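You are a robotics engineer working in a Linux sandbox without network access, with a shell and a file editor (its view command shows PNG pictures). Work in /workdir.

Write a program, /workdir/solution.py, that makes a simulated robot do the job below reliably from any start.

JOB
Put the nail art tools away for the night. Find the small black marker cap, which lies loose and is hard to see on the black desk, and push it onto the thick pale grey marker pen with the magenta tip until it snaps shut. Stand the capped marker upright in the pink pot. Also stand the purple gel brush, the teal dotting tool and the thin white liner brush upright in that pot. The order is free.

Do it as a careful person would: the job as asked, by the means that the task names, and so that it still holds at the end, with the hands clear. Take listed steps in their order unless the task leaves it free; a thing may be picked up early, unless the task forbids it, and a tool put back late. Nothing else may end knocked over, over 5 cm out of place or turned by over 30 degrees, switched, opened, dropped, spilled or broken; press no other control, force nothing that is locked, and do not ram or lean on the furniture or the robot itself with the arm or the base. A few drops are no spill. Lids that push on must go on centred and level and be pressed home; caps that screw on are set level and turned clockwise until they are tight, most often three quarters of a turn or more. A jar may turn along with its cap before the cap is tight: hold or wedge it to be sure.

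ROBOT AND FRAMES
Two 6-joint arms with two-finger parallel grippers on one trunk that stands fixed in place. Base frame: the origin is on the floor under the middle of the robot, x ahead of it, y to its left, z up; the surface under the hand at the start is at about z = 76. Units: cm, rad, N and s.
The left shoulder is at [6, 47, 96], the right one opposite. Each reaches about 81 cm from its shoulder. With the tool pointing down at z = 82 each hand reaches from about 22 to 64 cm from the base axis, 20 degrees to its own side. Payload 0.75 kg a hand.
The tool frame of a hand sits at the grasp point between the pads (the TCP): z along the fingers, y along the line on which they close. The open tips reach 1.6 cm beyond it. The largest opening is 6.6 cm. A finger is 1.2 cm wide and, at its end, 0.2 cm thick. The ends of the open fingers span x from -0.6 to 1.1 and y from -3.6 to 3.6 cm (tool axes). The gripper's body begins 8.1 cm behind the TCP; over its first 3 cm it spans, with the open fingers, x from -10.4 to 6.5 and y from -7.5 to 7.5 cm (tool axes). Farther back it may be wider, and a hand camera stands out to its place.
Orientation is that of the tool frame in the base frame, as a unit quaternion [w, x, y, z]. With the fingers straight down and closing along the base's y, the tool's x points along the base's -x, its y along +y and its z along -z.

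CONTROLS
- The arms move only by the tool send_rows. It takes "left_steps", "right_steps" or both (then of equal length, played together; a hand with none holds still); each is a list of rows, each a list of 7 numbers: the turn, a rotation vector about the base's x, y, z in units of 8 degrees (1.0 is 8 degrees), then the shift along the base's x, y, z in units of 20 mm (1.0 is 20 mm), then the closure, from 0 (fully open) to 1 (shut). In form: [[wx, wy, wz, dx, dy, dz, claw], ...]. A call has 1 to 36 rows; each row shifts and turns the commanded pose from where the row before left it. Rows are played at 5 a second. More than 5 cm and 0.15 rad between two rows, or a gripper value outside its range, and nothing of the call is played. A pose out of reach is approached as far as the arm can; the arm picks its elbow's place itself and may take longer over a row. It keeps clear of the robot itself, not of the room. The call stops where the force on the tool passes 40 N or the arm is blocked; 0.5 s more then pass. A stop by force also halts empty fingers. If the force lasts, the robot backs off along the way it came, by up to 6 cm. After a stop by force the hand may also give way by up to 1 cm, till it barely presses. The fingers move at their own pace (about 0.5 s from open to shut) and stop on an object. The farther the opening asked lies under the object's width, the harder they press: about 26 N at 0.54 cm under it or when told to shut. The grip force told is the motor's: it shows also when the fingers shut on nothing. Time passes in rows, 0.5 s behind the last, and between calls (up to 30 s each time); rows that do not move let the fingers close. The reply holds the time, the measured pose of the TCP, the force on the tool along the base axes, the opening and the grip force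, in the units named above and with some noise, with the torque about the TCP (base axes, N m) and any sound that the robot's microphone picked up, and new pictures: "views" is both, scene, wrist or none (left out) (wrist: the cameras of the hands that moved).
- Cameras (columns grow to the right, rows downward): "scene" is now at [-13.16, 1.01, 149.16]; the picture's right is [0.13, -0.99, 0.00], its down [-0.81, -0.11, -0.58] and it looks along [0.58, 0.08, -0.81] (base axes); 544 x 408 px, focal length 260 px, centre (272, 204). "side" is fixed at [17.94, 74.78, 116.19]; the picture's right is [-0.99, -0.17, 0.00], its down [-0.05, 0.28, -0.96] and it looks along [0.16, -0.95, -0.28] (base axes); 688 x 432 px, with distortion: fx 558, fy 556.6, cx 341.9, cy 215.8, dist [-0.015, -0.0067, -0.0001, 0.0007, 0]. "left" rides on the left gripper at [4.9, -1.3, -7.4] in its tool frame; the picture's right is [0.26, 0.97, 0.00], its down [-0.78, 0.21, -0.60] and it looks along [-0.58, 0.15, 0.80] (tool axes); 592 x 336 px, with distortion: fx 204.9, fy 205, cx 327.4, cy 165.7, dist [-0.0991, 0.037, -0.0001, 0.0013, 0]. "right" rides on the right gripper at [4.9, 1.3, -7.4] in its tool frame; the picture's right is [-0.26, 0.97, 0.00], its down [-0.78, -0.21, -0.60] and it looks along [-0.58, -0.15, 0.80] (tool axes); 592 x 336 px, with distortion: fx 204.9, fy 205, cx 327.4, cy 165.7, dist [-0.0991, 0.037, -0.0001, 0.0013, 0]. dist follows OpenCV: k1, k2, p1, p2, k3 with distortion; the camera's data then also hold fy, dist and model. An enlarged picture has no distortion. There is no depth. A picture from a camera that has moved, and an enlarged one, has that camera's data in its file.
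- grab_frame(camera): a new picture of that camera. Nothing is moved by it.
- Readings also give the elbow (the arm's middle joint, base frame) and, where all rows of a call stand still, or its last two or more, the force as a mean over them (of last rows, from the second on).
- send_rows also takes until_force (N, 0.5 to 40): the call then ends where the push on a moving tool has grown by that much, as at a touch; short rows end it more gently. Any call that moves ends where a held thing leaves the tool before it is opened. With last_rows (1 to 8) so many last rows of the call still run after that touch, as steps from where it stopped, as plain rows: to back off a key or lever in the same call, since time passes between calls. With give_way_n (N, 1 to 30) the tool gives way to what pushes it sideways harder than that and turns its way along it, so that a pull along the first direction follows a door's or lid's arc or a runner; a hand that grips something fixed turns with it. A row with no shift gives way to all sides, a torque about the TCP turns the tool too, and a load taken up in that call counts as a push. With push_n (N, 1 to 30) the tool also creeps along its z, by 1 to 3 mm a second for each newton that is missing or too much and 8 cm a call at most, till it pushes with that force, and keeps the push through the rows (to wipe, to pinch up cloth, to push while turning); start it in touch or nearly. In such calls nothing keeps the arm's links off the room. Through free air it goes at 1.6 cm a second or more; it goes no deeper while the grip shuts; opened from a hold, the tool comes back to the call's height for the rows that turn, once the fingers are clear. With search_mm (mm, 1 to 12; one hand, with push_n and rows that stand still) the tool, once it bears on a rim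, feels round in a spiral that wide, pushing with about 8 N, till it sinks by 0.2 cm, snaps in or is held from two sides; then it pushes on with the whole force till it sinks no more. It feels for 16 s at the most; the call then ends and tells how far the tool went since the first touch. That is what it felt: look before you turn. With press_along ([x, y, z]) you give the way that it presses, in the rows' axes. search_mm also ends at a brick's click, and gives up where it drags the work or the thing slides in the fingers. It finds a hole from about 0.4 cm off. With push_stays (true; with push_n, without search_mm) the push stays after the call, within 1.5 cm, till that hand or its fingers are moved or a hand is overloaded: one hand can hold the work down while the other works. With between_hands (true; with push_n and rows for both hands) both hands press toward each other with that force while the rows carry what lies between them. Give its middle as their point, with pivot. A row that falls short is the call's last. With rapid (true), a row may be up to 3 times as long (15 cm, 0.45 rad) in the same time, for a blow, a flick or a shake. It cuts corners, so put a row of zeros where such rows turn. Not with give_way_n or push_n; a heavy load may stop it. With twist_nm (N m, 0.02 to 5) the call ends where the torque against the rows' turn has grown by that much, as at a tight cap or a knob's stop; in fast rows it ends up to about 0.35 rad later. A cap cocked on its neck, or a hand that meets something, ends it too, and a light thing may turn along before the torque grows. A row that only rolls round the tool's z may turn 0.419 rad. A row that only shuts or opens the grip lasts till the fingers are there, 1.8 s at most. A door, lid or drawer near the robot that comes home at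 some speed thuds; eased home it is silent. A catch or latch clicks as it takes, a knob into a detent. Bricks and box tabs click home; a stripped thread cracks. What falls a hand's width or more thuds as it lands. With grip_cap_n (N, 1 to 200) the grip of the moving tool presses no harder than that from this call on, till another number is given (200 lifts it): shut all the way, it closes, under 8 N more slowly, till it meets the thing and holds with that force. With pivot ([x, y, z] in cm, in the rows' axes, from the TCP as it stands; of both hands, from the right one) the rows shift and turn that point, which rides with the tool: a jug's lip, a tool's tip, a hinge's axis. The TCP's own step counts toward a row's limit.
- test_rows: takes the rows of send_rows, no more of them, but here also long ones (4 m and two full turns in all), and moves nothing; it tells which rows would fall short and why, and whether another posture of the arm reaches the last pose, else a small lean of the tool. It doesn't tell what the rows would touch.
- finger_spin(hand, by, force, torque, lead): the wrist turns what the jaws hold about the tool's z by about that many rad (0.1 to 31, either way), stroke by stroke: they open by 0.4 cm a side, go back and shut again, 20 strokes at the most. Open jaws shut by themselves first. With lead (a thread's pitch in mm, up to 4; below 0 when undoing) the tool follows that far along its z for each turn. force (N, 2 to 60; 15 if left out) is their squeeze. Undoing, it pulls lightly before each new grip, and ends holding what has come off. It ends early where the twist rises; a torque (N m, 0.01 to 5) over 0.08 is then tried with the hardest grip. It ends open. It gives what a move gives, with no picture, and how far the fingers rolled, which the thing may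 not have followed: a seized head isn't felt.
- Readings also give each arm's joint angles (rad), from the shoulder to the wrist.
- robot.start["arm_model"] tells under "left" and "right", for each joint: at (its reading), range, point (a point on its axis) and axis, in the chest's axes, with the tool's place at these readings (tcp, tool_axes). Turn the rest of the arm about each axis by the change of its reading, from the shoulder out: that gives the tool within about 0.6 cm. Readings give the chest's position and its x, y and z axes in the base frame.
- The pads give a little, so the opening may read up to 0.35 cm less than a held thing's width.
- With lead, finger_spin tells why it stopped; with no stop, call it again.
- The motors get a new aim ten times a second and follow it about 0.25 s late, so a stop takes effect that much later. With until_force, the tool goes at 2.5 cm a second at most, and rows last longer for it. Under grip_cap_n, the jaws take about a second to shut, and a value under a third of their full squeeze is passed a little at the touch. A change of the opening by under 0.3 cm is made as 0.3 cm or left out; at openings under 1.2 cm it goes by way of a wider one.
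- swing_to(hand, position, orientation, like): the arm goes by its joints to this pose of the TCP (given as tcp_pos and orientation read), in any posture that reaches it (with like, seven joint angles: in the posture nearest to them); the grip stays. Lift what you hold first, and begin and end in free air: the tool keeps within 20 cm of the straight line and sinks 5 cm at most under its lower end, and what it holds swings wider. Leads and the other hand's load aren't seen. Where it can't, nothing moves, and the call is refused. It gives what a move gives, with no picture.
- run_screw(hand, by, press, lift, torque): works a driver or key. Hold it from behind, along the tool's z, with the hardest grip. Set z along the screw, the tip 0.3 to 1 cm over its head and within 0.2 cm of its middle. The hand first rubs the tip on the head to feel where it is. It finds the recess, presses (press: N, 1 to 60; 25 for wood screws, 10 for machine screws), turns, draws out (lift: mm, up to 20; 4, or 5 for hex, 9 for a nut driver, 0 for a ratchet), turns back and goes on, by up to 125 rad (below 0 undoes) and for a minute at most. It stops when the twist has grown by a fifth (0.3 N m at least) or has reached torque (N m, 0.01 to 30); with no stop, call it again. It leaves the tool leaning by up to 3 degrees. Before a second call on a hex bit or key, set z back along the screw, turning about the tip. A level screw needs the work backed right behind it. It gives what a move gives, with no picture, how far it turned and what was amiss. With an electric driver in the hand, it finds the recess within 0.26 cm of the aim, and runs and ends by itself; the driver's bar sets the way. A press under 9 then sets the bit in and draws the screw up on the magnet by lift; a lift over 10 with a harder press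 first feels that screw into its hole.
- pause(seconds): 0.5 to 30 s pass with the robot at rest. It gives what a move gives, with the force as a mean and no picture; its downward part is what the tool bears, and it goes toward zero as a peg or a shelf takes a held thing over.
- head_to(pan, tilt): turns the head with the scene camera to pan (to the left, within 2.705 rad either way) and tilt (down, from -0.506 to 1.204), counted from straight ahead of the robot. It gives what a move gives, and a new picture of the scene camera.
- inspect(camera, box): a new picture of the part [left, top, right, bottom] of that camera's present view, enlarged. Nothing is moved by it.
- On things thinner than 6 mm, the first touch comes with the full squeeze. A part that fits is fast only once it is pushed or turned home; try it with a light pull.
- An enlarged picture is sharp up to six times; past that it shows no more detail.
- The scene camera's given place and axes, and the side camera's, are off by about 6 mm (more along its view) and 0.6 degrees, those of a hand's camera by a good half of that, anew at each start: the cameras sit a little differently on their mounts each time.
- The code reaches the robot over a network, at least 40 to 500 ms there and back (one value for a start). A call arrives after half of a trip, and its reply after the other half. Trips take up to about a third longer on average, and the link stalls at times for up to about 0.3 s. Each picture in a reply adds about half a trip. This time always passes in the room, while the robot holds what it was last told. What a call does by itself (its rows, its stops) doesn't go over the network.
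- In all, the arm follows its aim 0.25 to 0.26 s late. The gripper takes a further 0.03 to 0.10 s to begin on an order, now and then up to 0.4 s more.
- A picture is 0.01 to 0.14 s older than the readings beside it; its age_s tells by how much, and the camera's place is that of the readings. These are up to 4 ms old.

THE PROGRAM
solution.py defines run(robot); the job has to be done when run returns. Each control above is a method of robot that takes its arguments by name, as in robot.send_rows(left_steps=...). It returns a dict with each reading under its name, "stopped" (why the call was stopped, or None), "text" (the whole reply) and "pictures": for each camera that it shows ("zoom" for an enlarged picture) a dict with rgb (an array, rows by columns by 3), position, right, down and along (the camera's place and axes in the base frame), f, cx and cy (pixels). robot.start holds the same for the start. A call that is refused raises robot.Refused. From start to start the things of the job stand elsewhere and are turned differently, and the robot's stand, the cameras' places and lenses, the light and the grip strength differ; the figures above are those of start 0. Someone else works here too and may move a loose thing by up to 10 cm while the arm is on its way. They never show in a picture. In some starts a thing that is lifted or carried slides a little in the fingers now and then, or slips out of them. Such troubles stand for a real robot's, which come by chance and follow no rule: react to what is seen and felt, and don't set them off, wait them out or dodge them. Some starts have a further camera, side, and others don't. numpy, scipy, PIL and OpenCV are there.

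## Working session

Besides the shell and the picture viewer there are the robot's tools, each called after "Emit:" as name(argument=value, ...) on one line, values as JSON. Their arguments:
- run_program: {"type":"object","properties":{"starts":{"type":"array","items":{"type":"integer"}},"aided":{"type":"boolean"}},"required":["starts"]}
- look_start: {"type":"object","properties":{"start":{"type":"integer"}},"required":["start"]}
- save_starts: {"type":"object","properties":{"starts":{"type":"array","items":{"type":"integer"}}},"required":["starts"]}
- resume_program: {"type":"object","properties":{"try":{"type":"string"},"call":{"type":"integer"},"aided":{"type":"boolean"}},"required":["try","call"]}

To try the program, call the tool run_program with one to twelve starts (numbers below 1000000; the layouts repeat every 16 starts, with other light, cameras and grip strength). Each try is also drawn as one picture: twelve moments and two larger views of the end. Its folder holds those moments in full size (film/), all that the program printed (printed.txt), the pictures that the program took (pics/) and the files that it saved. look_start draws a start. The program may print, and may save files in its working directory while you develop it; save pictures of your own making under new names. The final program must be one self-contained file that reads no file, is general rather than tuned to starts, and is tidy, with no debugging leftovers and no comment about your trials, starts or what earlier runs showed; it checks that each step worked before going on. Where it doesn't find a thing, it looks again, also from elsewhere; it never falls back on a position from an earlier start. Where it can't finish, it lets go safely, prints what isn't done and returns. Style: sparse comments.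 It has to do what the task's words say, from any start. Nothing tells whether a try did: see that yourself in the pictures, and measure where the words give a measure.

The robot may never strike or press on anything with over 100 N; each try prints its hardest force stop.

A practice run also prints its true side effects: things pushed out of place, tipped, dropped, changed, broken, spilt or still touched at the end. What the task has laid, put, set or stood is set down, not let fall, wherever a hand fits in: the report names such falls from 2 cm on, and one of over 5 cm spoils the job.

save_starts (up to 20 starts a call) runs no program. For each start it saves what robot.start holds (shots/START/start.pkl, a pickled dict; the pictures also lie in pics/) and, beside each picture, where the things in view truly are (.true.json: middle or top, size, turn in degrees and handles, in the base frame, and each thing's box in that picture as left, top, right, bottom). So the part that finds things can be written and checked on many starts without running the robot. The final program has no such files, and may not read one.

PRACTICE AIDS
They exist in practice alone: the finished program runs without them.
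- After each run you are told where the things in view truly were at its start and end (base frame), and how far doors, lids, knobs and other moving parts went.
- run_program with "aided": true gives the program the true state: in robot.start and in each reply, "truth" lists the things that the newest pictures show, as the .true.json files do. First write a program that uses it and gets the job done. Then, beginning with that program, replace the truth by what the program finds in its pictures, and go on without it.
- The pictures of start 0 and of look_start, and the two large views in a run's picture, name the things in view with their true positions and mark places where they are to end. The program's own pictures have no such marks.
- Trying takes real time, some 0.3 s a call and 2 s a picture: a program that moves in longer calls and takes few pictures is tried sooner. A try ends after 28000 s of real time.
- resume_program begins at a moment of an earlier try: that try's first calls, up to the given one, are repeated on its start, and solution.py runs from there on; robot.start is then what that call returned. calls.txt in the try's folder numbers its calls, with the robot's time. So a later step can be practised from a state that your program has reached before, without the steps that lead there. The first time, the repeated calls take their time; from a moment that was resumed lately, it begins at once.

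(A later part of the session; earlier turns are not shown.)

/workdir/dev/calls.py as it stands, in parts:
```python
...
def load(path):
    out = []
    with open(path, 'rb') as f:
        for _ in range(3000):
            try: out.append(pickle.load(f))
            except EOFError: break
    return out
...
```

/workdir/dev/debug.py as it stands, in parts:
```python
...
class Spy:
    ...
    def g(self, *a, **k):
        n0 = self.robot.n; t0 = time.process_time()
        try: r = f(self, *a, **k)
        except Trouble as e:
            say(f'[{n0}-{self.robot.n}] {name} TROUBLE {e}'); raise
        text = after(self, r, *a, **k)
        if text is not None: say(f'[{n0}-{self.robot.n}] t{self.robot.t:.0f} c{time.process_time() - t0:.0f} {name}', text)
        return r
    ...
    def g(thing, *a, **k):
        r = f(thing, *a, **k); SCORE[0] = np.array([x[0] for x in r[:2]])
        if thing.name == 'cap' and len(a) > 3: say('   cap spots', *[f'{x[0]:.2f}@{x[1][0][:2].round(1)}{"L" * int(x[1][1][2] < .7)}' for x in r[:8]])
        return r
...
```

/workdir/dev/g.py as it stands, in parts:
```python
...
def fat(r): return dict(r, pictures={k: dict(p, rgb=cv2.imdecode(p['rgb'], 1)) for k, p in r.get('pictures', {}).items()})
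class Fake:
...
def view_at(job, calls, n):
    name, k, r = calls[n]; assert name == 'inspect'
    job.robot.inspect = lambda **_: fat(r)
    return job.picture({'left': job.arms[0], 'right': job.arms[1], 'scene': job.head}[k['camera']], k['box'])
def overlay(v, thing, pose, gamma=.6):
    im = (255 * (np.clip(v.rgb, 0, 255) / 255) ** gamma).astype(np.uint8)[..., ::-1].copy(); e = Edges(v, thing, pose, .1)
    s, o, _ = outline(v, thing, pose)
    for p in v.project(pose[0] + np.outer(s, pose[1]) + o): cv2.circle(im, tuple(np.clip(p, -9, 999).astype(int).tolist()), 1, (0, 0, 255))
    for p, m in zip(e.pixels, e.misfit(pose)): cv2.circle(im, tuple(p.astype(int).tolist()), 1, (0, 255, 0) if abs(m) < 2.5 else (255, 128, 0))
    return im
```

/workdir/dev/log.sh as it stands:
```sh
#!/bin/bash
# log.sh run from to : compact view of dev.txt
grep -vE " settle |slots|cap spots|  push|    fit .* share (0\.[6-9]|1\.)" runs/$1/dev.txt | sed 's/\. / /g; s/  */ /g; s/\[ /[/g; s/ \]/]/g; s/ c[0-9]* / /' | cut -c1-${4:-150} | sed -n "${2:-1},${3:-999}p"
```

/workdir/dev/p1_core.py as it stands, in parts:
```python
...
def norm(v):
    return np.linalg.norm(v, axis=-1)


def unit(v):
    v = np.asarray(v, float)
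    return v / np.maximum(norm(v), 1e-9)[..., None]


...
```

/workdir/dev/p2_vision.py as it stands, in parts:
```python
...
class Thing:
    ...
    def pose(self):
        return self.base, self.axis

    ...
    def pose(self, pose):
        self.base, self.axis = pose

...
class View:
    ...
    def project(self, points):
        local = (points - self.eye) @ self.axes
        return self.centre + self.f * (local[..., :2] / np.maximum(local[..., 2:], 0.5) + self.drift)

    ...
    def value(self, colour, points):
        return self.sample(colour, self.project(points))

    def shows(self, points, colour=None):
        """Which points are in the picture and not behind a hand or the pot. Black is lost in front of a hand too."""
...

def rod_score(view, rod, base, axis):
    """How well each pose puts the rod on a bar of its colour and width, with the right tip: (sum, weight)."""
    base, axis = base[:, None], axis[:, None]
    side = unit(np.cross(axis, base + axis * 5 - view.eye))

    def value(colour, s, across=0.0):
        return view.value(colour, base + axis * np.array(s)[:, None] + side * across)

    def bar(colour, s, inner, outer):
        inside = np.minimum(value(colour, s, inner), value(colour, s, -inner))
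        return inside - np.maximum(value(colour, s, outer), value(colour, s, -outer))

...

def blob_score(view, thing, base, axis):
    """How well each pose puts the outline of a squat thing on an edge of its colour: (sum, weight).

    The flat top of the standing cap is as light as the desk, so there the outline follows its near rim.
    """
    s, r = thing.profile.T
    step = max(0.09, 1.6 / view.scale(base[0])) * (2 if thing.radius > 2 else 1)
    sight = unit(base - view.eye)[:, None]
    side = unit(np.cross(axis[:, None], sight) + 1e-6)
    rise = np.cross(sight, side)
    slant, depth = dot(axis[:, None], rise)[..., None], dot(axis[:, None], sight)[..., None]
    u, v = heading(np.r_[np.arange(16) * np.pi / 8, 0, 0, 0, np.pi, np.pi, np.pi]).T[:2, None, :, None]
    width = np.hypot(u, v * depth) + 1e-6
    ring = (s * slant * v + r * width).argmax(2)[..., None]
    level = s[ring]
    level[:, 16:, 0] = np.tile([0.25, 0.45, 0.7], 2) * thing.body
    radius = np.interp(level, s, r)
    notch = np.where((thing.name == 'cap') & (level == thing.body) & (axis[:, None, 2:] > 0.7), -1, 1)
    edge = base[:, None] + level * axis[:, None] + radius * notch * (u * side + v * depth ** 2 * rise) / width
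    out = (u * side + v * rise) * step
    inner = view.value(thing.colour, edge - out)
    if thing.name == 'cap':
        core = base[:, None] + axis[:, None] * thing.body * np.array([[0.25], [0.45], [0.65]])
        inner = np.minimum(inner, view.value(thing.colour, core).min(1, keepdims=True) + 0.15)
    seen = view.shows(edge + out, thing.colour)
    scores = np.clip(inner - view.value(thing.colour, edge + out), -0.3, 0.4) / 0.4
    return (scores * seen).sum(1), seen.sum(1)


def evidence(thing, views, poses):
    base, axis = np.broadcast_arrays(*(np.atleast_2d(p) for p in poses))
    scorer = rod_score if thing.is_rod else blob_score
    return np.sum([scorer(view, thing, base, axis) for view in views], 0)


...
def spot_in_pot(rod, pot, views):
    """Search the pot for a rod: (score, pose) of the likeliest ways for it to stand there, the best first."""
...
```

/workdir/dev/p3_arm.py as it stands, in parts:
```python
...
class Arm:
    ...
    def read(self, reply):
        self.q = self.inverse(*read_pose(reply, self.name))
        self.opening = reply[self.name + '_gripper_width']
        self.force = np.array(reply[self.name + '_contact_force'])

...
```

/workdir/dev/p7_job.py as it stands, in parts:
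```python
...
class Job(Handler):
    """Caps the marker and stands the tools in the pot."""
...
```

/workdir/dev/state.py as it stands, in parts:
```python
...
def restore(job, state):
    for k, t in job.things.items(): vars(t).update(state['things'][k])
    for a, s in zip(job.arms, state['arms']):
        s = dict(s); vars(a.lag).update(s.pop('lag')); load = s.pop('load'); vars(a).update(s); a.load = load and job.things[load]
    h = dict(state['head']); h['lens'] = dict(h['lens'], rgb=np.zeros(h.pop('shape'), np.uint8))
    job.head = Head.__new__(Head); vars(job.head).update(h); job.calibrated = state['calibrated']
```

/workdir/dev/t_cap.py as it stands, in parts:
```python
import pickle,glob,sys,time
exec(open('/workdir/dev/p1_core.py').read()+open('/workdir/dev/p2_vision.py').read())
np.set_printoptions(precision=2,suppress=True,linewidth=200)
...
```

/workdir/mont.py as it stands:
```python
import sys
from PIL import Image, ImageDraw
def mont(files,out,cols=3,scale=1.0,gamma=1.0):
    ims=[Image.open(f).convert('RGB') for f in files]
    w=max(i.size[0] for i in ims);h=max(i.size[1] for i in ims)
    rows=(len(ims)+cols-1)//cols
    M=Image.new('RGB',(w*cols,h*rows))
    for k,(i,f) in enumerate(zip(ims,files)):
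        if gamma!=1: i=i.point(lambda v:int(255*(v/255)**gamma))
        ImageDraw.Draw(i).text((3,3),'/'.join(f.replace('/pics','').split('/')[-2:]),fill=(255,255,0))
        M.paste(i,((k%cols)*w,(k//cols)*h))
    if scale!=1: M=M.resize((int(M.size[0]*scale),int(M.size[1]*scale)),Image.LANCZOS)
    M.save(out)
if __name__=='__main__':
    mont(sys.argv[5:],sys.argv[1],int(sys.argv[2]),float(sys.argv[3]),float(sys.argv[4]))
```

View /workdir/v/m.png

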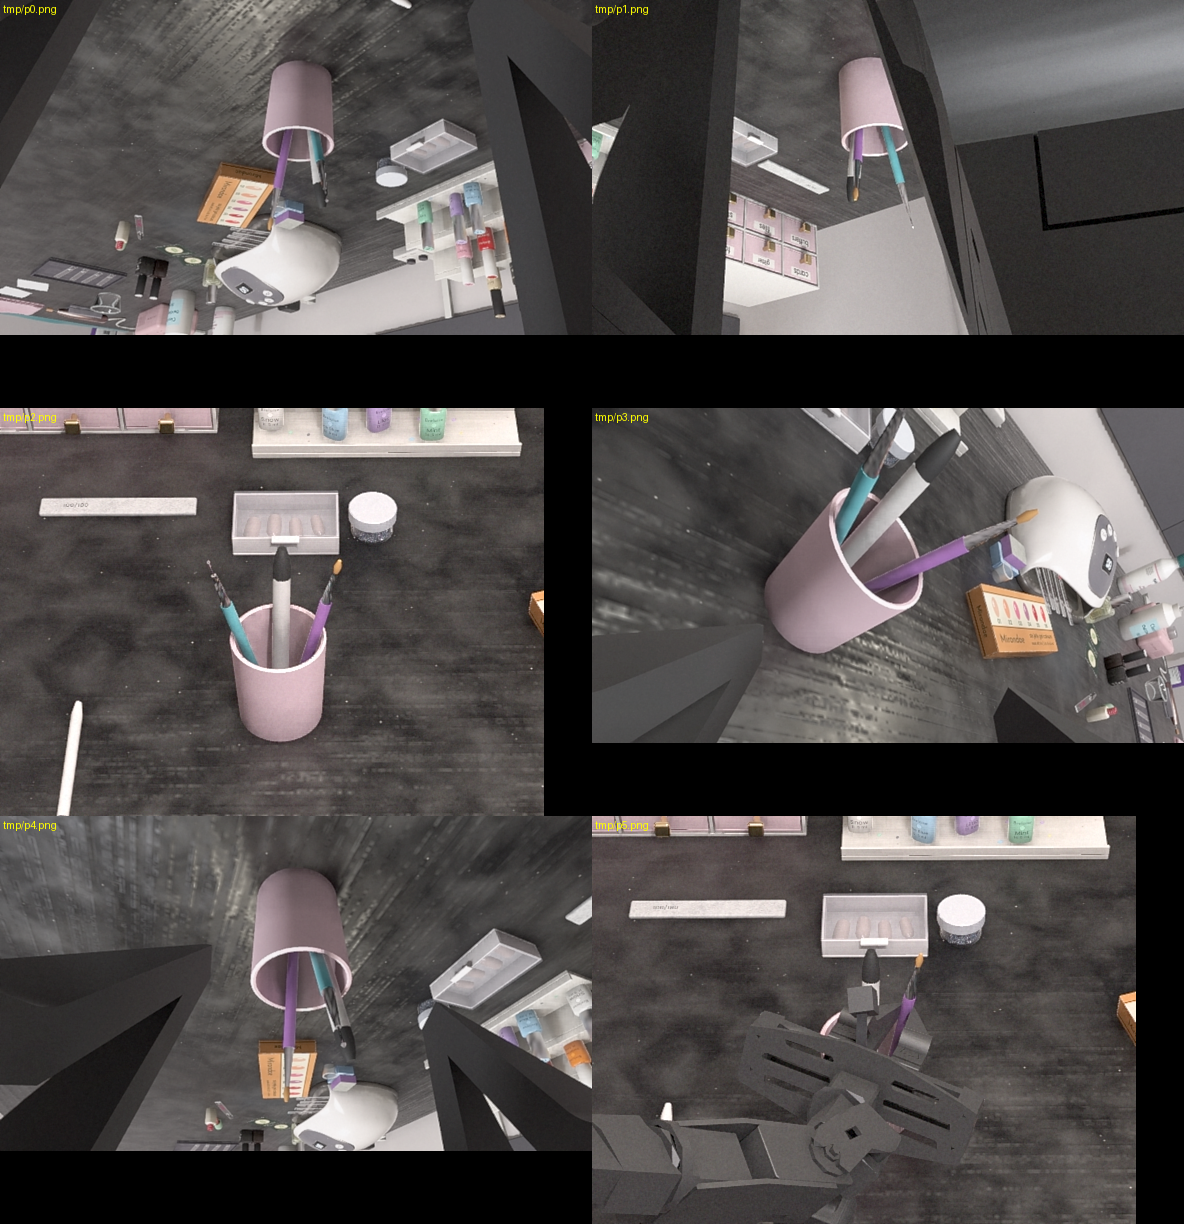

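```bash
cd /workdir && dev/log.sh 017_start27 13 400 | grep -v "locate False" | grep -vE "locate True.* pot " | head -64 | cut -c1-135
```

```text
[45-45] t140 locate True [0.97 0.55] cap [45.13 -18.19 77.1] ax [0 0 1.] d [0.13 -0.19 0] tilt 0
[37-45] t140 find_cap cap [45.13 -18.19 77.1] ax [0 0 1.] d [0.13 -0.19 0] tilt 0
[45-45] t140 plan_capping 16 cost 4.5 left foot [38 -4 76.] point [-0 -1 0.] pick [1.75 0.55]
[50-50] t156 locate True [0.94 0.66] marker [39.19 -5.28 76.58] ax [-1 0.01 0] d [0.09 -0.28 -0.02] tilt 90
 fit marker share 0.02 x [-0 -0.06 0]
[46-53] take TROUBLE the marker is not under the hand
[57-57] t170 locate True [0.94 0.62] marker [33.8 -4.91 76.58] ax [-1 0 0.] d [0.1 -0.21 -0.02] tilt 90
[57-57] t170 plan_capping 16 cost 4.3 left foot [38 -4 76.] point [-0 -1 0.] pick [1.75 0.55]
[61-61] t182 locate True [0.94 0.8] marker [33.82 -4.95 76.58] ax [-1 0.01 0] d [0.12 -0.25 -0.02] tilt 90
[65-66] t192 grip left 0 -> 1.09
[57-67] t194 take left marker [33.68 -5.07 80.63] ax [-1 0.01 0.01] d [0.08 -0.17 0.03] tilt 90 grasp [8.2 0.44 0.1] hold [-7.15 -0 4.7
[69-72] t201 check_hold 0.19 marker [38 -4.22 84.99] ax [0 0 1.] d [0.1 -0.22 -0.11] tilt 0 hold [-7.07 0.07 4.95] [0.9 -0.01 -0.43]
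[74-77] t206 check_hold 0.10 marker [37.98 -4.17 81.81] ax [-0 0 1.] d [0.08 -0.27 -0.09] tilt 0 hold [-7.01 0.09 5] [0.9 -0.01 -0.43]
[81-81] t214 locate True [0.96 0.35] cap [45.1 -18.24 77.1] ax [0 0 1.] d [0.1 -0.24 0] tilt 0
[88-89] t228 grip right 0 -> 1.1
[77-90] t230 take right cap [44.9 -18.21 81.09] ax [0.01 -0 1] d [0.2 -0.21 -0.01] tilt 0 grasp [1.75 0.55] hold [0.56 -0 1.89] [-0.52 
[94-95] t237 sight_seat [0 -0.07 0.14] cap [38.07 -4.33 89.59] ax [-0 0.01 1] d [0.17 -0.13 -0.01] tilt 1
[99-101] t244 sight_mouth True [-0.2 -0.29 1.45] F [-4 -3 2.] w 1.09 true [-0.2 -0.3 1.5] tilt 0 0
[105-107] t254 sight_mouth True [-0.15 -0.16 1.47] F [7 8 -7.] w 1.09 true [-0.1 -0.1 1.5] tilt 1 0
[108-110] t259 sight_mouth True [-0.01 -0.04 0.71] F [-12 -10 2.] w 1.09 true [0 0 0.7] tilt 0 0
[91-110] t259 start_cap 
 SOUND 115 heard: snap
[110-116] t268 press True r dp [0.06 0.01 -0.07] dr 0.009 F [-6 -5 -5] w 1.09
[116-118] t274 let_go right on
[118-120] t274 neck_shows False
[127-128] t294 check_hold 0.19 marker [43.92 -12.71 91.17] ax [0.19 -0.09 0.98] d [0.02 -0.31 0.07] tilt 12 hold [-7.14 0.13 4.87] [0.9
[135-137] t312 let_go left potted
[141-141] t317 locate_in_pot True [0.54 0.37] marker [44.17 -12.79 82.47] ax [0.34 -0.08 0.94] d [-0.13 -0.19 0.17] tilt 14 butt [-0.35
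[148-148] t332 locate True [0.93 0.69] gel brush [31.05 2.79 76.4] ax [-1 0.01 0] d [0.15 -0.21 0] tilt 90
[154-155] t344 grip left 0 -> 0.67
[144-156] t346 take left gel brush [31.02 2.73 80.43] ax [-1 -0 0.] d [0.12 -0.07 0.03] tilt 90 grasp [9.2 0.3 0] hold [-8.43 -0 3.93] 
[160-161] t355 check_hold 0.87 gel brush [43.64 -10.59 92.28] ax [0.04 0.2 0.98] d [0.04 -0.29 -0.12] tilt 13 hold [-8.15 -0.01 4.76] [
[169-171] t374 let_go left potted
[175-175] t380 locate_in_pot True [0.54 0.41] marker [44.22 -12.82 82.5] ax [0.32 -0.08 0.94] d [-0.18 -0.32 0.2] tilt 13 butt [-0.25 -
[175-175] t380 locate_in_pot True [0.78 0.31] gel brush [43.69 -10.05 83.53] ax [0.15 0.23 0.96] d [0.09 -0.25 0.23] tilt 15 butt [0.18
[181-181] t392 locate True [0.93 0.79] dotting tool [30.79 -19.19 76.4] ax [-1 0 0.] d [-0.01 -0.19 0] tilt 90
[188-189] t405 grip right 0 -> 0.64
[177-190] t407 take right dotting tool [30.8 -18.83 80.36] ax [-1 0 -0.] d [0 -0.23 -0.04] tilt 90 grasp [9.2 0.3 0.1] hold [-8.41 -0 4
[194-195] t416 check_hold 0.25 dotting tool [40.66 -10.67 92.59] ax [-0.17 0.14 0.98] d [0.06 -0.17 -0.01] tilt 13 hold [-8.63 -0.04 4.
[203-205] t434 let_go right potted
[209-209] t440 locate_in_pot False [0.41 0.31] marker
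[209-209] t440 locate_in_pot True [0.69 0.29] gel brush [43.62 -10.12 83.5] ax [0.15 0.25 0.96] d [0.02 -0.32 0.2] tilt 15 butt [0.17 0
[209-209] t440 locate_in_pot True [0.64 0.55] dotting tool [40.43 -10.6 83.71] ax [-0.24 0.07 0.97] d [-0.07 -0.2 0.21] tilt 12 butt [-
[216-216] t455 locate_in_pot False [0.36 0.29] marker
[284-284] t709 locate True [0.93 0.87] liner brush [45.87 6.84 76.4] ax [-1 0.01 0] d [0.17 -0.16 0] tilt 90
[296-297] t728 grip right 0 -> 0.67
[280-298] t731 take right liner brush [45.44 6.39 78.12] ax [-1 0.01 0.02] d [0.14 -0.21 0.02] tilt 90 grasp [9.2 0.38 -0.3] hold [-7.9
[304-305] t746 check_hold 0.59 liner brush [44.2 -13.5 92.23] ax [0.13 -0.18 0.97] d [0.1 -0.2 -0.27] tilt 12 hold [-8.2 -0.04 5.45] [0
 fit pot share 0.49 x [0.2 0.11]
[310-312] t761 let_go right potted
[316-316] t768 locate_in_pot False [0.43 0.36] gel brush
[316-316] t768 locate_in_pot True [0.66 0.45] dotting tool [42.95 -10.29 83.62] ax [0.12 0.27 0.95] d [0.15 -0.19 0.32] tilt 19 butt [-
[316-316] t768 locate_in_pot True [0.51 0.36] liner brush [44.02 -14.68 83.65] ax [0.07 -0.3 0.95] d [0.02 -0.38 0.25] tilt 18 butt [0.
[323-323] t784 locate_in_pot False [0.43 0.2] gel brush
[388-388] t1013 locate_in_pot False [0.44 0.23] gel brush
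[453-453] t1242 locate_in_pot True [0.57 0.35] marker [43.54 -12.23 81.94] ax [0.45 0.26 0.85] d [0.04 -0.33 0.24] tilt 33 butt [-1.78 
[460-460] t1262 locate_in_pot False [0.44 0.28] gel brush
[525-525] t1491 locate_in_pot False [0.44 0.22] gel brush
[590-590] t1719 locate_in_pot False [0.44 0.23] gel brush
calls 649 time 1934.9 cpu 100.373888601
```

```bash
cd /workdir && dev/log.sh 017_start24 13 400 | grep -v "locate False" | grep -vE "locate True.* pot " | head -56 | cut -c1-135
```

```text
[47-47] t141 locate True [0.96 0.55] cap [44.69 -3.22 77.1] ax [0 0 1.] d [-0.31 -0.22 0] tilt 0
[37-47] t141 find_cap cap [44.69 -3.22 77.1] ax [0 0 1.] d [-0.31 -0.22 0] tilt 0
[47-47] t141 plan_capping 13 cost 4.5 left foot [38 8 76.] point [-0 -1 0.] pick [0 0.55]
[52-52] t160 locate True [0.94 0.67] marker [38.87 9.74 76.58] ax [-1 0.01 0] d [-0.23 -0.26 -0.02] tilt 90
 fit marker share 0.00 x [0 0 0.]
[48-55] take TROUBLE the marker is not under the hand
[59-59] t174 locate True [0.94 0.62] marker [45.04 4.99 76.58] ax [-1 0.01 0] d [-0.46 -0.11 -0.02] tilt 90
[59-59] t174 plan_capping 13 cost 4.7 left foot [38 8 76.] point [-0 -1 0.] pick [0 0.55]
[63-63] t190 locate True [0.94 0.67] marker [45.29 4.81 76.58] ax [-1 0.01 0] d [-0.21 -0.29 -0.02] tilt 90
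[68-69] t201 grip left 0 -> 1.08
[59-70] t203 take left marker [45.15 4.9 79.98] ax [-1 0.01 0.01] d [-0.35 -0.2 -0.02] tilt 90 grasp [8.2 0.44 0] hold [-7.13 -0 4.72] 
[72-75] t210 check_hold 0.11 marker [37.99 7.82 84.85] ax [0 -0 1.] d [-0.21 -0.28 -0.05] tilt 0 hold [-7.12 0.06 4.78] [0.91 -0.01 -0.
[77-80] t215 check_hold 0.12 marker [37.98 7.9 81.88] ax [-0 0 1.] d [-0.32 -0.3 -0.02] tilt 0 hold [-7.06 0.06 4.9] [0.91 -0 -0.42]
[84-84] t224 locate True [0.96 0.41] cap [44.71 -3.13 77.1] ax [0 0 1.] d [-0.29 -0.13 0] tilt 0
[91-92] t238 grip right 0 -> 0.99
[80-93] t240 take right cap [44.53 -3.16 80.71] ax [0.01 0.01 1] d [-0.37 -0.16 0.01] tilt 1 grasp [0 0.55] hold [0.66 0 1.83] [-0.52 -
[96-97] t247 sight_seat [-0.09 0.15 0.07] cap [38.23 7.82 89.63] ax [0 0.01 1] d [-0.27 -0.28 -0.07] tilt 0
[100-102] t252 sight_mouth True [-0.3 -0.06 1.56] F [18 24 -1.] w 0.99 true [-0.3 -0.1 1.6] tilt 0 0
[107-109] t265 sight_mouth True [0 -0.14 1.53] F [6 7 -1.] w 0.99 true [-0.1 -0.1 1.6] tilt 0 0
[119-121] t282 sight_mouth True [-0.23 -0.14 1.56] F [-6 -8 2.] w 0.99 true [-0.2 -0.1 1.6] tilt 0 0
[122-124] t285 sight_mouth True [0.02 0.01 0.5] F [-16 -21 -2.] w 0.99 true [0 0.1 0.5] tilt 1 0
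[94-124] t285 start_cap 
 SOUND 128 heard: snap
[124-129] t293 press True r dp [0.11 0 0.03] dr 0.009 F [-5 -6 -4] w 0.99
[129-131] t299 let_go right on
[131-133] t299 neck_shows False
 fit marker share 0.52 x [-0.69 0.27 0 -0 0.01] [1 -2.] [1 -2.]
[140-141] t320 check_hold 0.21 marker [54.67 -4.21 90.82] ax [0.18 -0.07 0.98] d [-0.23 -0.41 0.12] tilt 12 hold [-7.22 0.07 4.76] [0.9
[146-148] t335 let_go left potted
[152-152] t340 locate_in_pot False [0.48 0.46] marker
[160-160] t357 locate_in_pot True [0.57 0.53] marker [54.84 -4.27 82.57] ax [0.29 -0.08 0.95] d [-0.76 -0.17 0.27] tilt 13 butt [0.11 -
[166-166] t370 locate True [0.93 0.7] gel brush [30.7 17.81 76.4] ax [-1 0.01 0] d [-0.2 -0.19 0] tilt 90
[170-171] t379 grip left 0 -> 0.67
[162-172] t381 take left gel brush [30.72 17.87 80.56] ax [-1 0 -0.01] d [-0.38 -0.13 -0.04] tilt 90 grasp [9.2 0.22 -0.1] hold [-8.55 
[176-177] t390 check_hold 0.24 gel brush [54.02 -2.01 91.88] ax [0.11 0.18 0.98] d [-0.28 -0.31 0.08] tilt 12 hold [-8.64 0.1 3.41] [0.
[185-187] t410 let_go left potted
[191-191] t415 locate_in_pot False [0.48 0.34] marker
[191-191] t415 locate_in_pot True [0.52 0.4] gel brush [53.89 -1.98 83.06] ax [0.24 0.37 0.9] d [-0.81 -0.78 -0.24] tilt 14 butt [-0.95
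[197-197] t429 locate True [0.93 0.79] dotting tool [30.41 -4.1 76.4] ax [-1 0 0.] d [-0.39 -0.1 0] tilt 90
[201-202] t438 grip right 0 -> 0.67
[193-203] t441 take right dotting tool [30.41 -4.07 80.52] ax [-1 0.01 -0] d [-0.39 -0.07 0.02] tilt 90 grasp [9.2 0.22 0] hold [-8.61 
[207-208] t451 check_hold 0.17 dotting tool [54.62 -4.93 92.5] ax [0.15 -0.14 0.98] d [-0.28 -0.23 0.1] tilt 12 hold [-8.66 -0.04 3.51]
[215-217] t469 let_go right potted
[221-221] t474 locate_in_pot True [0.67 0.44] gel brush [53.68 -1.47 83.23] ax [0.06 0.39 0.92] d [-0.52 -0.17 0.13] tilt 21 butt [0.1 
[221-221] t474 locate_in_pot True [0.72 0.35] dotting tool [54.67 -4.85 82.55] ax [0.55 -0.22 0.81] d [-0.33 -0.25 0.05] tilt 34 butt [
[227-227] t486 locate True [0.92 0.82] liner brush [45.5 21.71 76.4] ax [-1 0.01 0] d [-0.2 -0.29 0] tilt 90
[235-236] t500 grip left 0 -> 0.63
[223-237] t503 take left liner brush [45.24 21.58 80.15] ax [-1 0.01 0.01] d [-0.36 -0.22 -0.05] tilt 90 grasp [9.2 0.38 -0.1] hold [-8
[242-243] t515 check_hold 0.42 liner brush [51.97 -5.66 91.97] ax [-0.06 -0.19 0.98] d [-0.43 -0.26 -0.03] tilt 12 hold [-8.48 0.15 4.7
[249-251] t530 let_go left potted
[255-255] t536 locate_in_pot True [0.71 0.41] gel brush [53.62 -1.49 83.21] ax [0.07 0.39 0.92] d [-0.58 -0.19 0.11] tilt 21 butt [-0.0
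[255-255] t536 locate_in_pot True [0.75 0.45] dotting tool [54.76 -4.72 82.57] ax [0.55 -0.2 0.81] d [-0.34 -0.22 0.07] tilt 34 butt [-
[255-255] t536 locate_in_pot False [0.41 0.33] liner brush
[262-262] t552 locate_in_pot False [0.33 0.31] liner brush
[331-331] t800 locate_in_pot False [0.32 0.29] liner brush
[400-400] t1048 locate_in_pot False [0.4 0.28] marker
```

```bash
cd /workdir && cat > dev/t_pot.py <<'E'
exec(open('/workdir/dev/g.py').read())
import re, os
NAMES = {'marker': 'marker pen'}
def events(folder):
    calls = load(folder + '/calls.pkl'); states = pickle.load(open(folder + '/states.pkl', 'rb'))
    r = Fake(); r.start = fat(calls[0][2]); job = Job(r); truth = {}; seen = set()
    ns = sorted({int(m) for m in re.findall(r'^\[(\d+)-\d+\] t\d+ c\d+ locate_in_pot', open(folder + '/dev.txt').read(), re.M)})
    for n, (name, k, rep) in enumerate(calls):
        for t in rep.get('truth', []): truth[t['name']] = t
        if n in ns:
            idx = [m for m in range(n - 6, n + 1) if calls[m][0] == 'inspect'][-3:]; views = []
            for m in idx: restore(job, states[m - 1]); views.append(view_at(job, calls, m))
            parked = idx[0] == n - 2
            key = (parked, sum(truth[NAMES.get(r.name, r.name)]['tilt'] < 60 for r in job.rods))
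            if key in seen: continue
            seen.add(key)
            yield n, parked, job, views, {r.name: truth[NAMES.get(r.name, r.name)] for r in job.rods}, np.array(truth['brush pot']['centre'])
E
cat > /tmp/a.py <<'E'
exec(open('/workdir/dev/t_pot.py').read())
for n, parked, job, views, truth, pc in events('/workdir/runs/017_start16'):
    if n > 170: break
    rod = job.marker; score, pose = spot_in_pot(rod, job.pot, views)[0]; print(n, score, job.pot.base, pose)
    for i, v in enumerate(views):
        base, axis = pose; side = unit(np.cross(axis, base + axis * 5 - v.eye)); s = np.r_[np.linspace(1.2, 9.6, 9), 10.9, 11.6]
        P = base + np.outer(s, axis); sh = v.shows(P)
        print(v.camera.name, evidence(rod, [v], pose)[:, 0])
        if n == 132:
            for a in (-.8, -.38, 0, .38, .8): print('   ', a, v.value('white', P + side * a)[sh])
            im = overlay(v, rod, pose); c = v.project(base + axis * 7).astype(int); cv2.imwrite(f'/tmp/p{i}.png', im[max(c[1]-90,0):c[1]+90, c[0]-90:c[0]+90])
E
timeout 200 python3 /tmp/a.py;  python3 mont.py v/m.png 3 2.2 1 /tmp/p[0-2].png
```

```text
132 0.5374968426589904 [52.08  1.96 76.  ] (array([51.71,  2.05, 76.7 ]), array([ 0.34, -0.01,  0.94]))
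left [4.14 8.  ]
    -0.8 [4.54 4.72 5.3  4.3  4.34 4.27 4.26]
    -0.38 [4.6  4.76 5.3  5.31 5.31 4.19 4.28]
    0 [4.99 5.2  5.25 5.21 5.14 3.93 3.9 ]
    0.38 [4.9  5.01 4.99 4.89 4.75 4.12 4.29]
    0.8 [4.47 4.55 4.64 4.36 4.2  4.43 4.28]
right [3.56 8.  ]
    -0.8 [5.4  4.69 4.83 4.53 4.47 4.42 4.53]
    -0.38 [5.15 5.17 5.28 5.27 5.2  3.95 4.3 ]
    0 [5.1  5.28 5.38 5.43 5.41 4.24 4.25]
    0.38 [4.94 5.08 5.26 5.35 5.47 4.31 4.43]
    0.8 [4.95 5.03 5.19 4.38 4.49 4.35 4.41]
scene [ 7.2 10. ]
    -0.8 [4.66 4.68 4.67 4.71 4.79 4.35 4.37 4.26 5.27]
    -0.38 [4.94 4.96 5.1  5.27 5.38 5.45 5.19 4.29 4.3 ]
    0 [5.07 5.08 5.21 5.34 5.44 5.47 5.02 4.31 4.41]
    0.38 [4.97 4.97 5.06 5.22 5.3  5.34 5.28 4.09 5.09]
    0.8 [4.3  4.28 4.2  4.32 4.59 4.37 4.35 4.25 5.3 ]
163 0.44548902520558686 [52.22  2.13 76.  ] (array([51.7 ,  2.32, 76.7 ]), array([ 0.35, -0.04,  0.94]))
left [3.64 8.  ]
right [0.88 8.  ]
scene [ 7.83 10.  ]
170 0.6083237886264214 [51.85  2.1  76.  ] (array([51.99,  2.19, 76.7 ]), array([ 0.3 , -0.02,  0.95]))
left [5.58 9.  ]
left [4.59 9.  ]
scene [ 7.92 10.  ]
```

View /workdir/v/m.png

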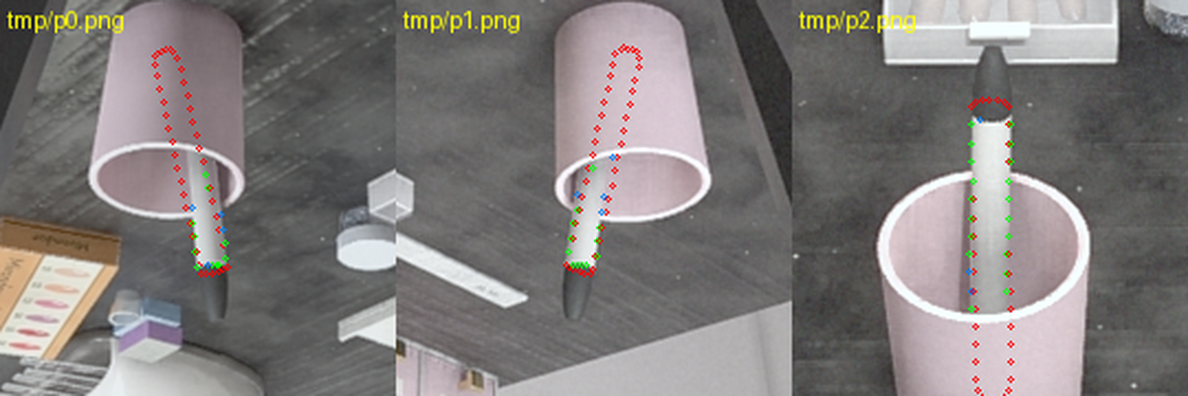

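```bash
cd /workdir && cat > /tmp/a.py <<'E'
exec(open('/workdir/dev/t_pot.py').read())
src = open('/workdir/dev/p2_vision.py').read(); a = src.index('def rod_score'); b = src.index('def blob_score'); rs = src[a:b]
old_bar = """        inside = np.minimum(value(colour, s, inner), value(colour, s, -inner))
        return inside - np.maximum(value(colour, s, outer), value(colour, s, -outer))"""
new_bar = """        inside = np.minimum(value(colour, s, inner * .5), value(colour, s, -inner * .5))
        return inside - np.maximum(value(colour, s, outer + .12), value(colour, s, -outer - .12))"""
match0 = match
def top2(thing, views, poses):
    s = np.sort([match0(thing, [v], poses) for v in views], 0); return s[-2:].mean(0)
POT_FLOOR = 0.5
for run in ('017_start16', '017_start27', '017_start24'):
  for n, parked, job, views, truth, pc in events('/workdir/runs/' + run):
    g = job.pot.base[:2] - pc[:2]
    for rod in job.rods:
        t = truth[rod.name]; inpot = t['tilt'] < 60; out = []
        if rod.name == 'marker': rod.tip, rod.length = 'black', 12.3
        for bar, m in ((old_bar, match0), (new_bar, match0), (new_bar, top2)):
            exec(rs.replace(old_bar, bar)); match = m
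            r = spot_in_pot(rod, job.pot, views); sc, pose = r[0]
            d = norm((pose[0] + pose[1] * rod.length / 2)[:2] - g - t['centre'][:2])
            out.append(f'{sc:.2f}' + (f' d{d:.1f} t{np.degrees(np.arccos(pose[1][2])):.0f}/{t["tilt"]}' if inpot else ''))
        if inpot or float(out[-1]) > .3: print(run[-2:], n, 'P' if parked else 'C', rod.name[:3], 'IN ' if inpot else 'out', ' | '.join(out), flush=True)
E
timeout 550 python3 /tmp/a.py
```

```text
16 132 P mar IN  0.56 d0.2 t18/12 | 0.68 d0.2 t19/12 | 0.67 d0.2 t19/12
16 132 P lin out 0.31 | 0.34 | 0.40
16 163 P mar IN  0.48 d0.3 t20/12 | 0.59 d0.3 t20/12 | 0.68 d0.5 t26/12
16 163 P gel IN  0.71 d0.1 t13/14 | 0.81 d0.2 t13/14 | 0.85 d0.3 t13/14
16 163 P lin out 0.22 | 0.27 | 0.44
16 170 C mar IN  0.60 d0.1 t16/12 | 0.77 d0.1 t17/12 | 0.75 d0.0 t11/12
16 170 C gel IN  0.85 d0.3 t14/14 | 0.86 d0.3 t14/14 | 0.89 d0.3 t13/14
16 170 C lin out 0.31 | 0.48 | 0.54
16 206 P mar IN  0.35 d3.5 t30/12 | 0.38 d3.6 t27/12 | 0.50 d1.2 t17/12
16 206 P gel IN  0.74 d0.4 t13/14 | 0.80 d0.5 t14/14 | 0.84 d0.5 t14/14
16 206 P dot IN  0.82 d0.3 t15/15 | 0.86 d0.3 t16/15 | 0.76 d0.3 t16/15
16 206 P lin out 0.36 | 0.46 | 0.45
16 213 C mar IN  0.47 d0.1 t18/12 | 0.57 d0.4 t25/12 | 0.74 d0.3 t26/12
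16 213 C gel IN  0.81 d0.2 t13/14 | 0.82 d0.3 t14/14 | 0.90 d0.3 t13/14
16 213 C dot IN  0.68 d0.0 t19/15 | 0.77 d0.4 t14/15 | 0.79 d0.1 t15/15
16 213 C lin out 0.20 | 0.35 | 0.54
27 141 P mar IN  0.57 d0.2 t18/14 | 0.70 d0.2 t24/14 | 0.68 d0.2 t24/14
27 141 P lin out 0.43 | 0.45 | 0.35
27 175 P mar IN  0.60 d0.3 t19/13 | 0.73 d0.4 t24/13 | 0.69 d0.4 t23/13
27 175 P gel IN  0.88 d0.2 t15/15 | 0.90 d0.1 t17/15 | 0.89 d0.1 t17/15
27 175 P lin out 0.39 | 0.47 | 0.45
27 209 P mar IN  0.47 d0.2 t16/13 | 0.61 d0.5 t18/13 | 0.74 d0.3 t24/13
27 209 P gel IN  0.73 d0.2 t16/15 | 0.79 d0.1 t14/15 | 0.88 d0.1 t15/15
27 209 P dot IN  0.65 d0.1 t15/12 | 0.75 d0.1 t15/12 | 0.55 d0.1 t15/12
27 209 P lin out 0.37 | 0.44 | 0.48
27 216 C mar IN  0.38 d0.3 t18/13 | 0.55 d0.8 t4/13 | 0.72 d0.9 t5/13
27 216 C gel IN  0.80 d0.1 t16/15 | 0.83 d0.1 t14/15 | 0.90 d0.2 t15/15
27 216 C dot IN  0.55 d0.1 t12/12 | 0.65 d0.1 t13/12 | 0.71 d0.3 t19/12
27 216 C lin out 0.42 | 0.49 | 0.58
27 316 P mar IN  0.46 d0.3 t34/33 | 0.59 d0.3 t33/33 | 0.64 d0.3 t33/33
27 316 P gel IN  0.44 d0.3 t15/15 | 0.52 d0.4 t17/15 | 0.67 d0.4 t21/15
27 316 P dot IN  0.74 d0.0 t17/19 | 0.82 d0.1 t19/19 | 0.83 d0.2 t18/19
27 316 P lin IN  0.56 d0.2 t19/18 | 0.69 d0.3 t17/18 | 0.83 d0.3 t19/18
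27 323 C mar IN  0.56 d0.1 t28/33 | 0.61 d0.2 t31/33 | 0.72 d0.3 t32/33
27 323 C gel IN  0.42 d0.0 t15/15 | 0.56 d0.6 t22/15 | 0.56 d0.3 t17/15
27 323 C dot IN  0.78 d0.0 t18/19 | 0.87 d0.1 t18/19 | 0.90 d0.6 t17/19
27 323 C lin IN  0.63 d2.6 t33/18 | 0.67 d0.2 t16/18 | 0.82 d0.4 t13/18
24 152 P mar IN  0.53 d0.7 t23/13 | 0.68 d0.6 t23/13 | 0.64 d0.7 t21/13
24 152 P lin out 0.18 | 0.47 | 0.46
24 160 C mar IN  0.62 d0.1 t14/13 | 0.66 d0.5 t25/13 | 0.71 d0.7 t22/13
24 160 C lin out 0.35 | 0.47 | 0.57
24 191 P mar IN  0.44 d0.4 t17/13 | 0.61 d0.5 t15/13 | 0.67 d0.7 t24/13
24 191 P gel IN  0.56 d0.1 t23/14 | 0.81 d0.4 t15/14 | 0.86 d0.5 t15/14
24 191 P lin out 0.36 | 0.43 | 0.46
24 221 P mar IN  0.37 d0.2 t15/15 | 0.50 d0.3 t15/15 | 0.65 d0.5 t27/15
24 221 P gel IN  0.80 d0.1 t22/21 | 0.85 d0.1 t22/21 | 0.91 d0.1 t22/21
24 221 P dot IN  0.75 d0.2 t36/34 | 0.81 d0.2 t38/34 | 0.83 d0.1 t39/34
24 221 P lin out 0.24 | 0.36 | 0.45
24 255 P mar IN  0.40 d4.3 t8/15 | 0.52 d4.3 t10/15 | 0.61 d0.2 t26/15
24 255 P gel IN  0.82 d0.4 t22/21 | 0.85 d0.2 t22/21 | 0.91 d0.2 t22/21
24 255 P dot IN  0.76 d0.3 t38/34 | 0.83 d0.4 t35/34 | 0.83 d0.4 t39/34
24 255 P lin IN  0.42 d0.1 t13/13 | 0.52 d0.3 t19/13 | 0.55 d0.1 t13/13
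24 262 C mar IN  0.37 d4.2 t17/15 | 0.59 d4.1 t16/15 | 0.61 d4.1 t18/15
24 262 C gel IN  0.83 d0.3 t23/21 | 0.87 d0.2 t22/21 | 0.92 d0.2 t23/21
24 262 C dot IN  0.78 d0.4 t34/34 | 0.82 d0.1 t37/34 | 0.80 d0.0 t35/34
24 262 C lin IN  0.33 d0.8 t16/13 | 0.54 d0.7 t9/13 | 0.56 d0.3 t16/13
```

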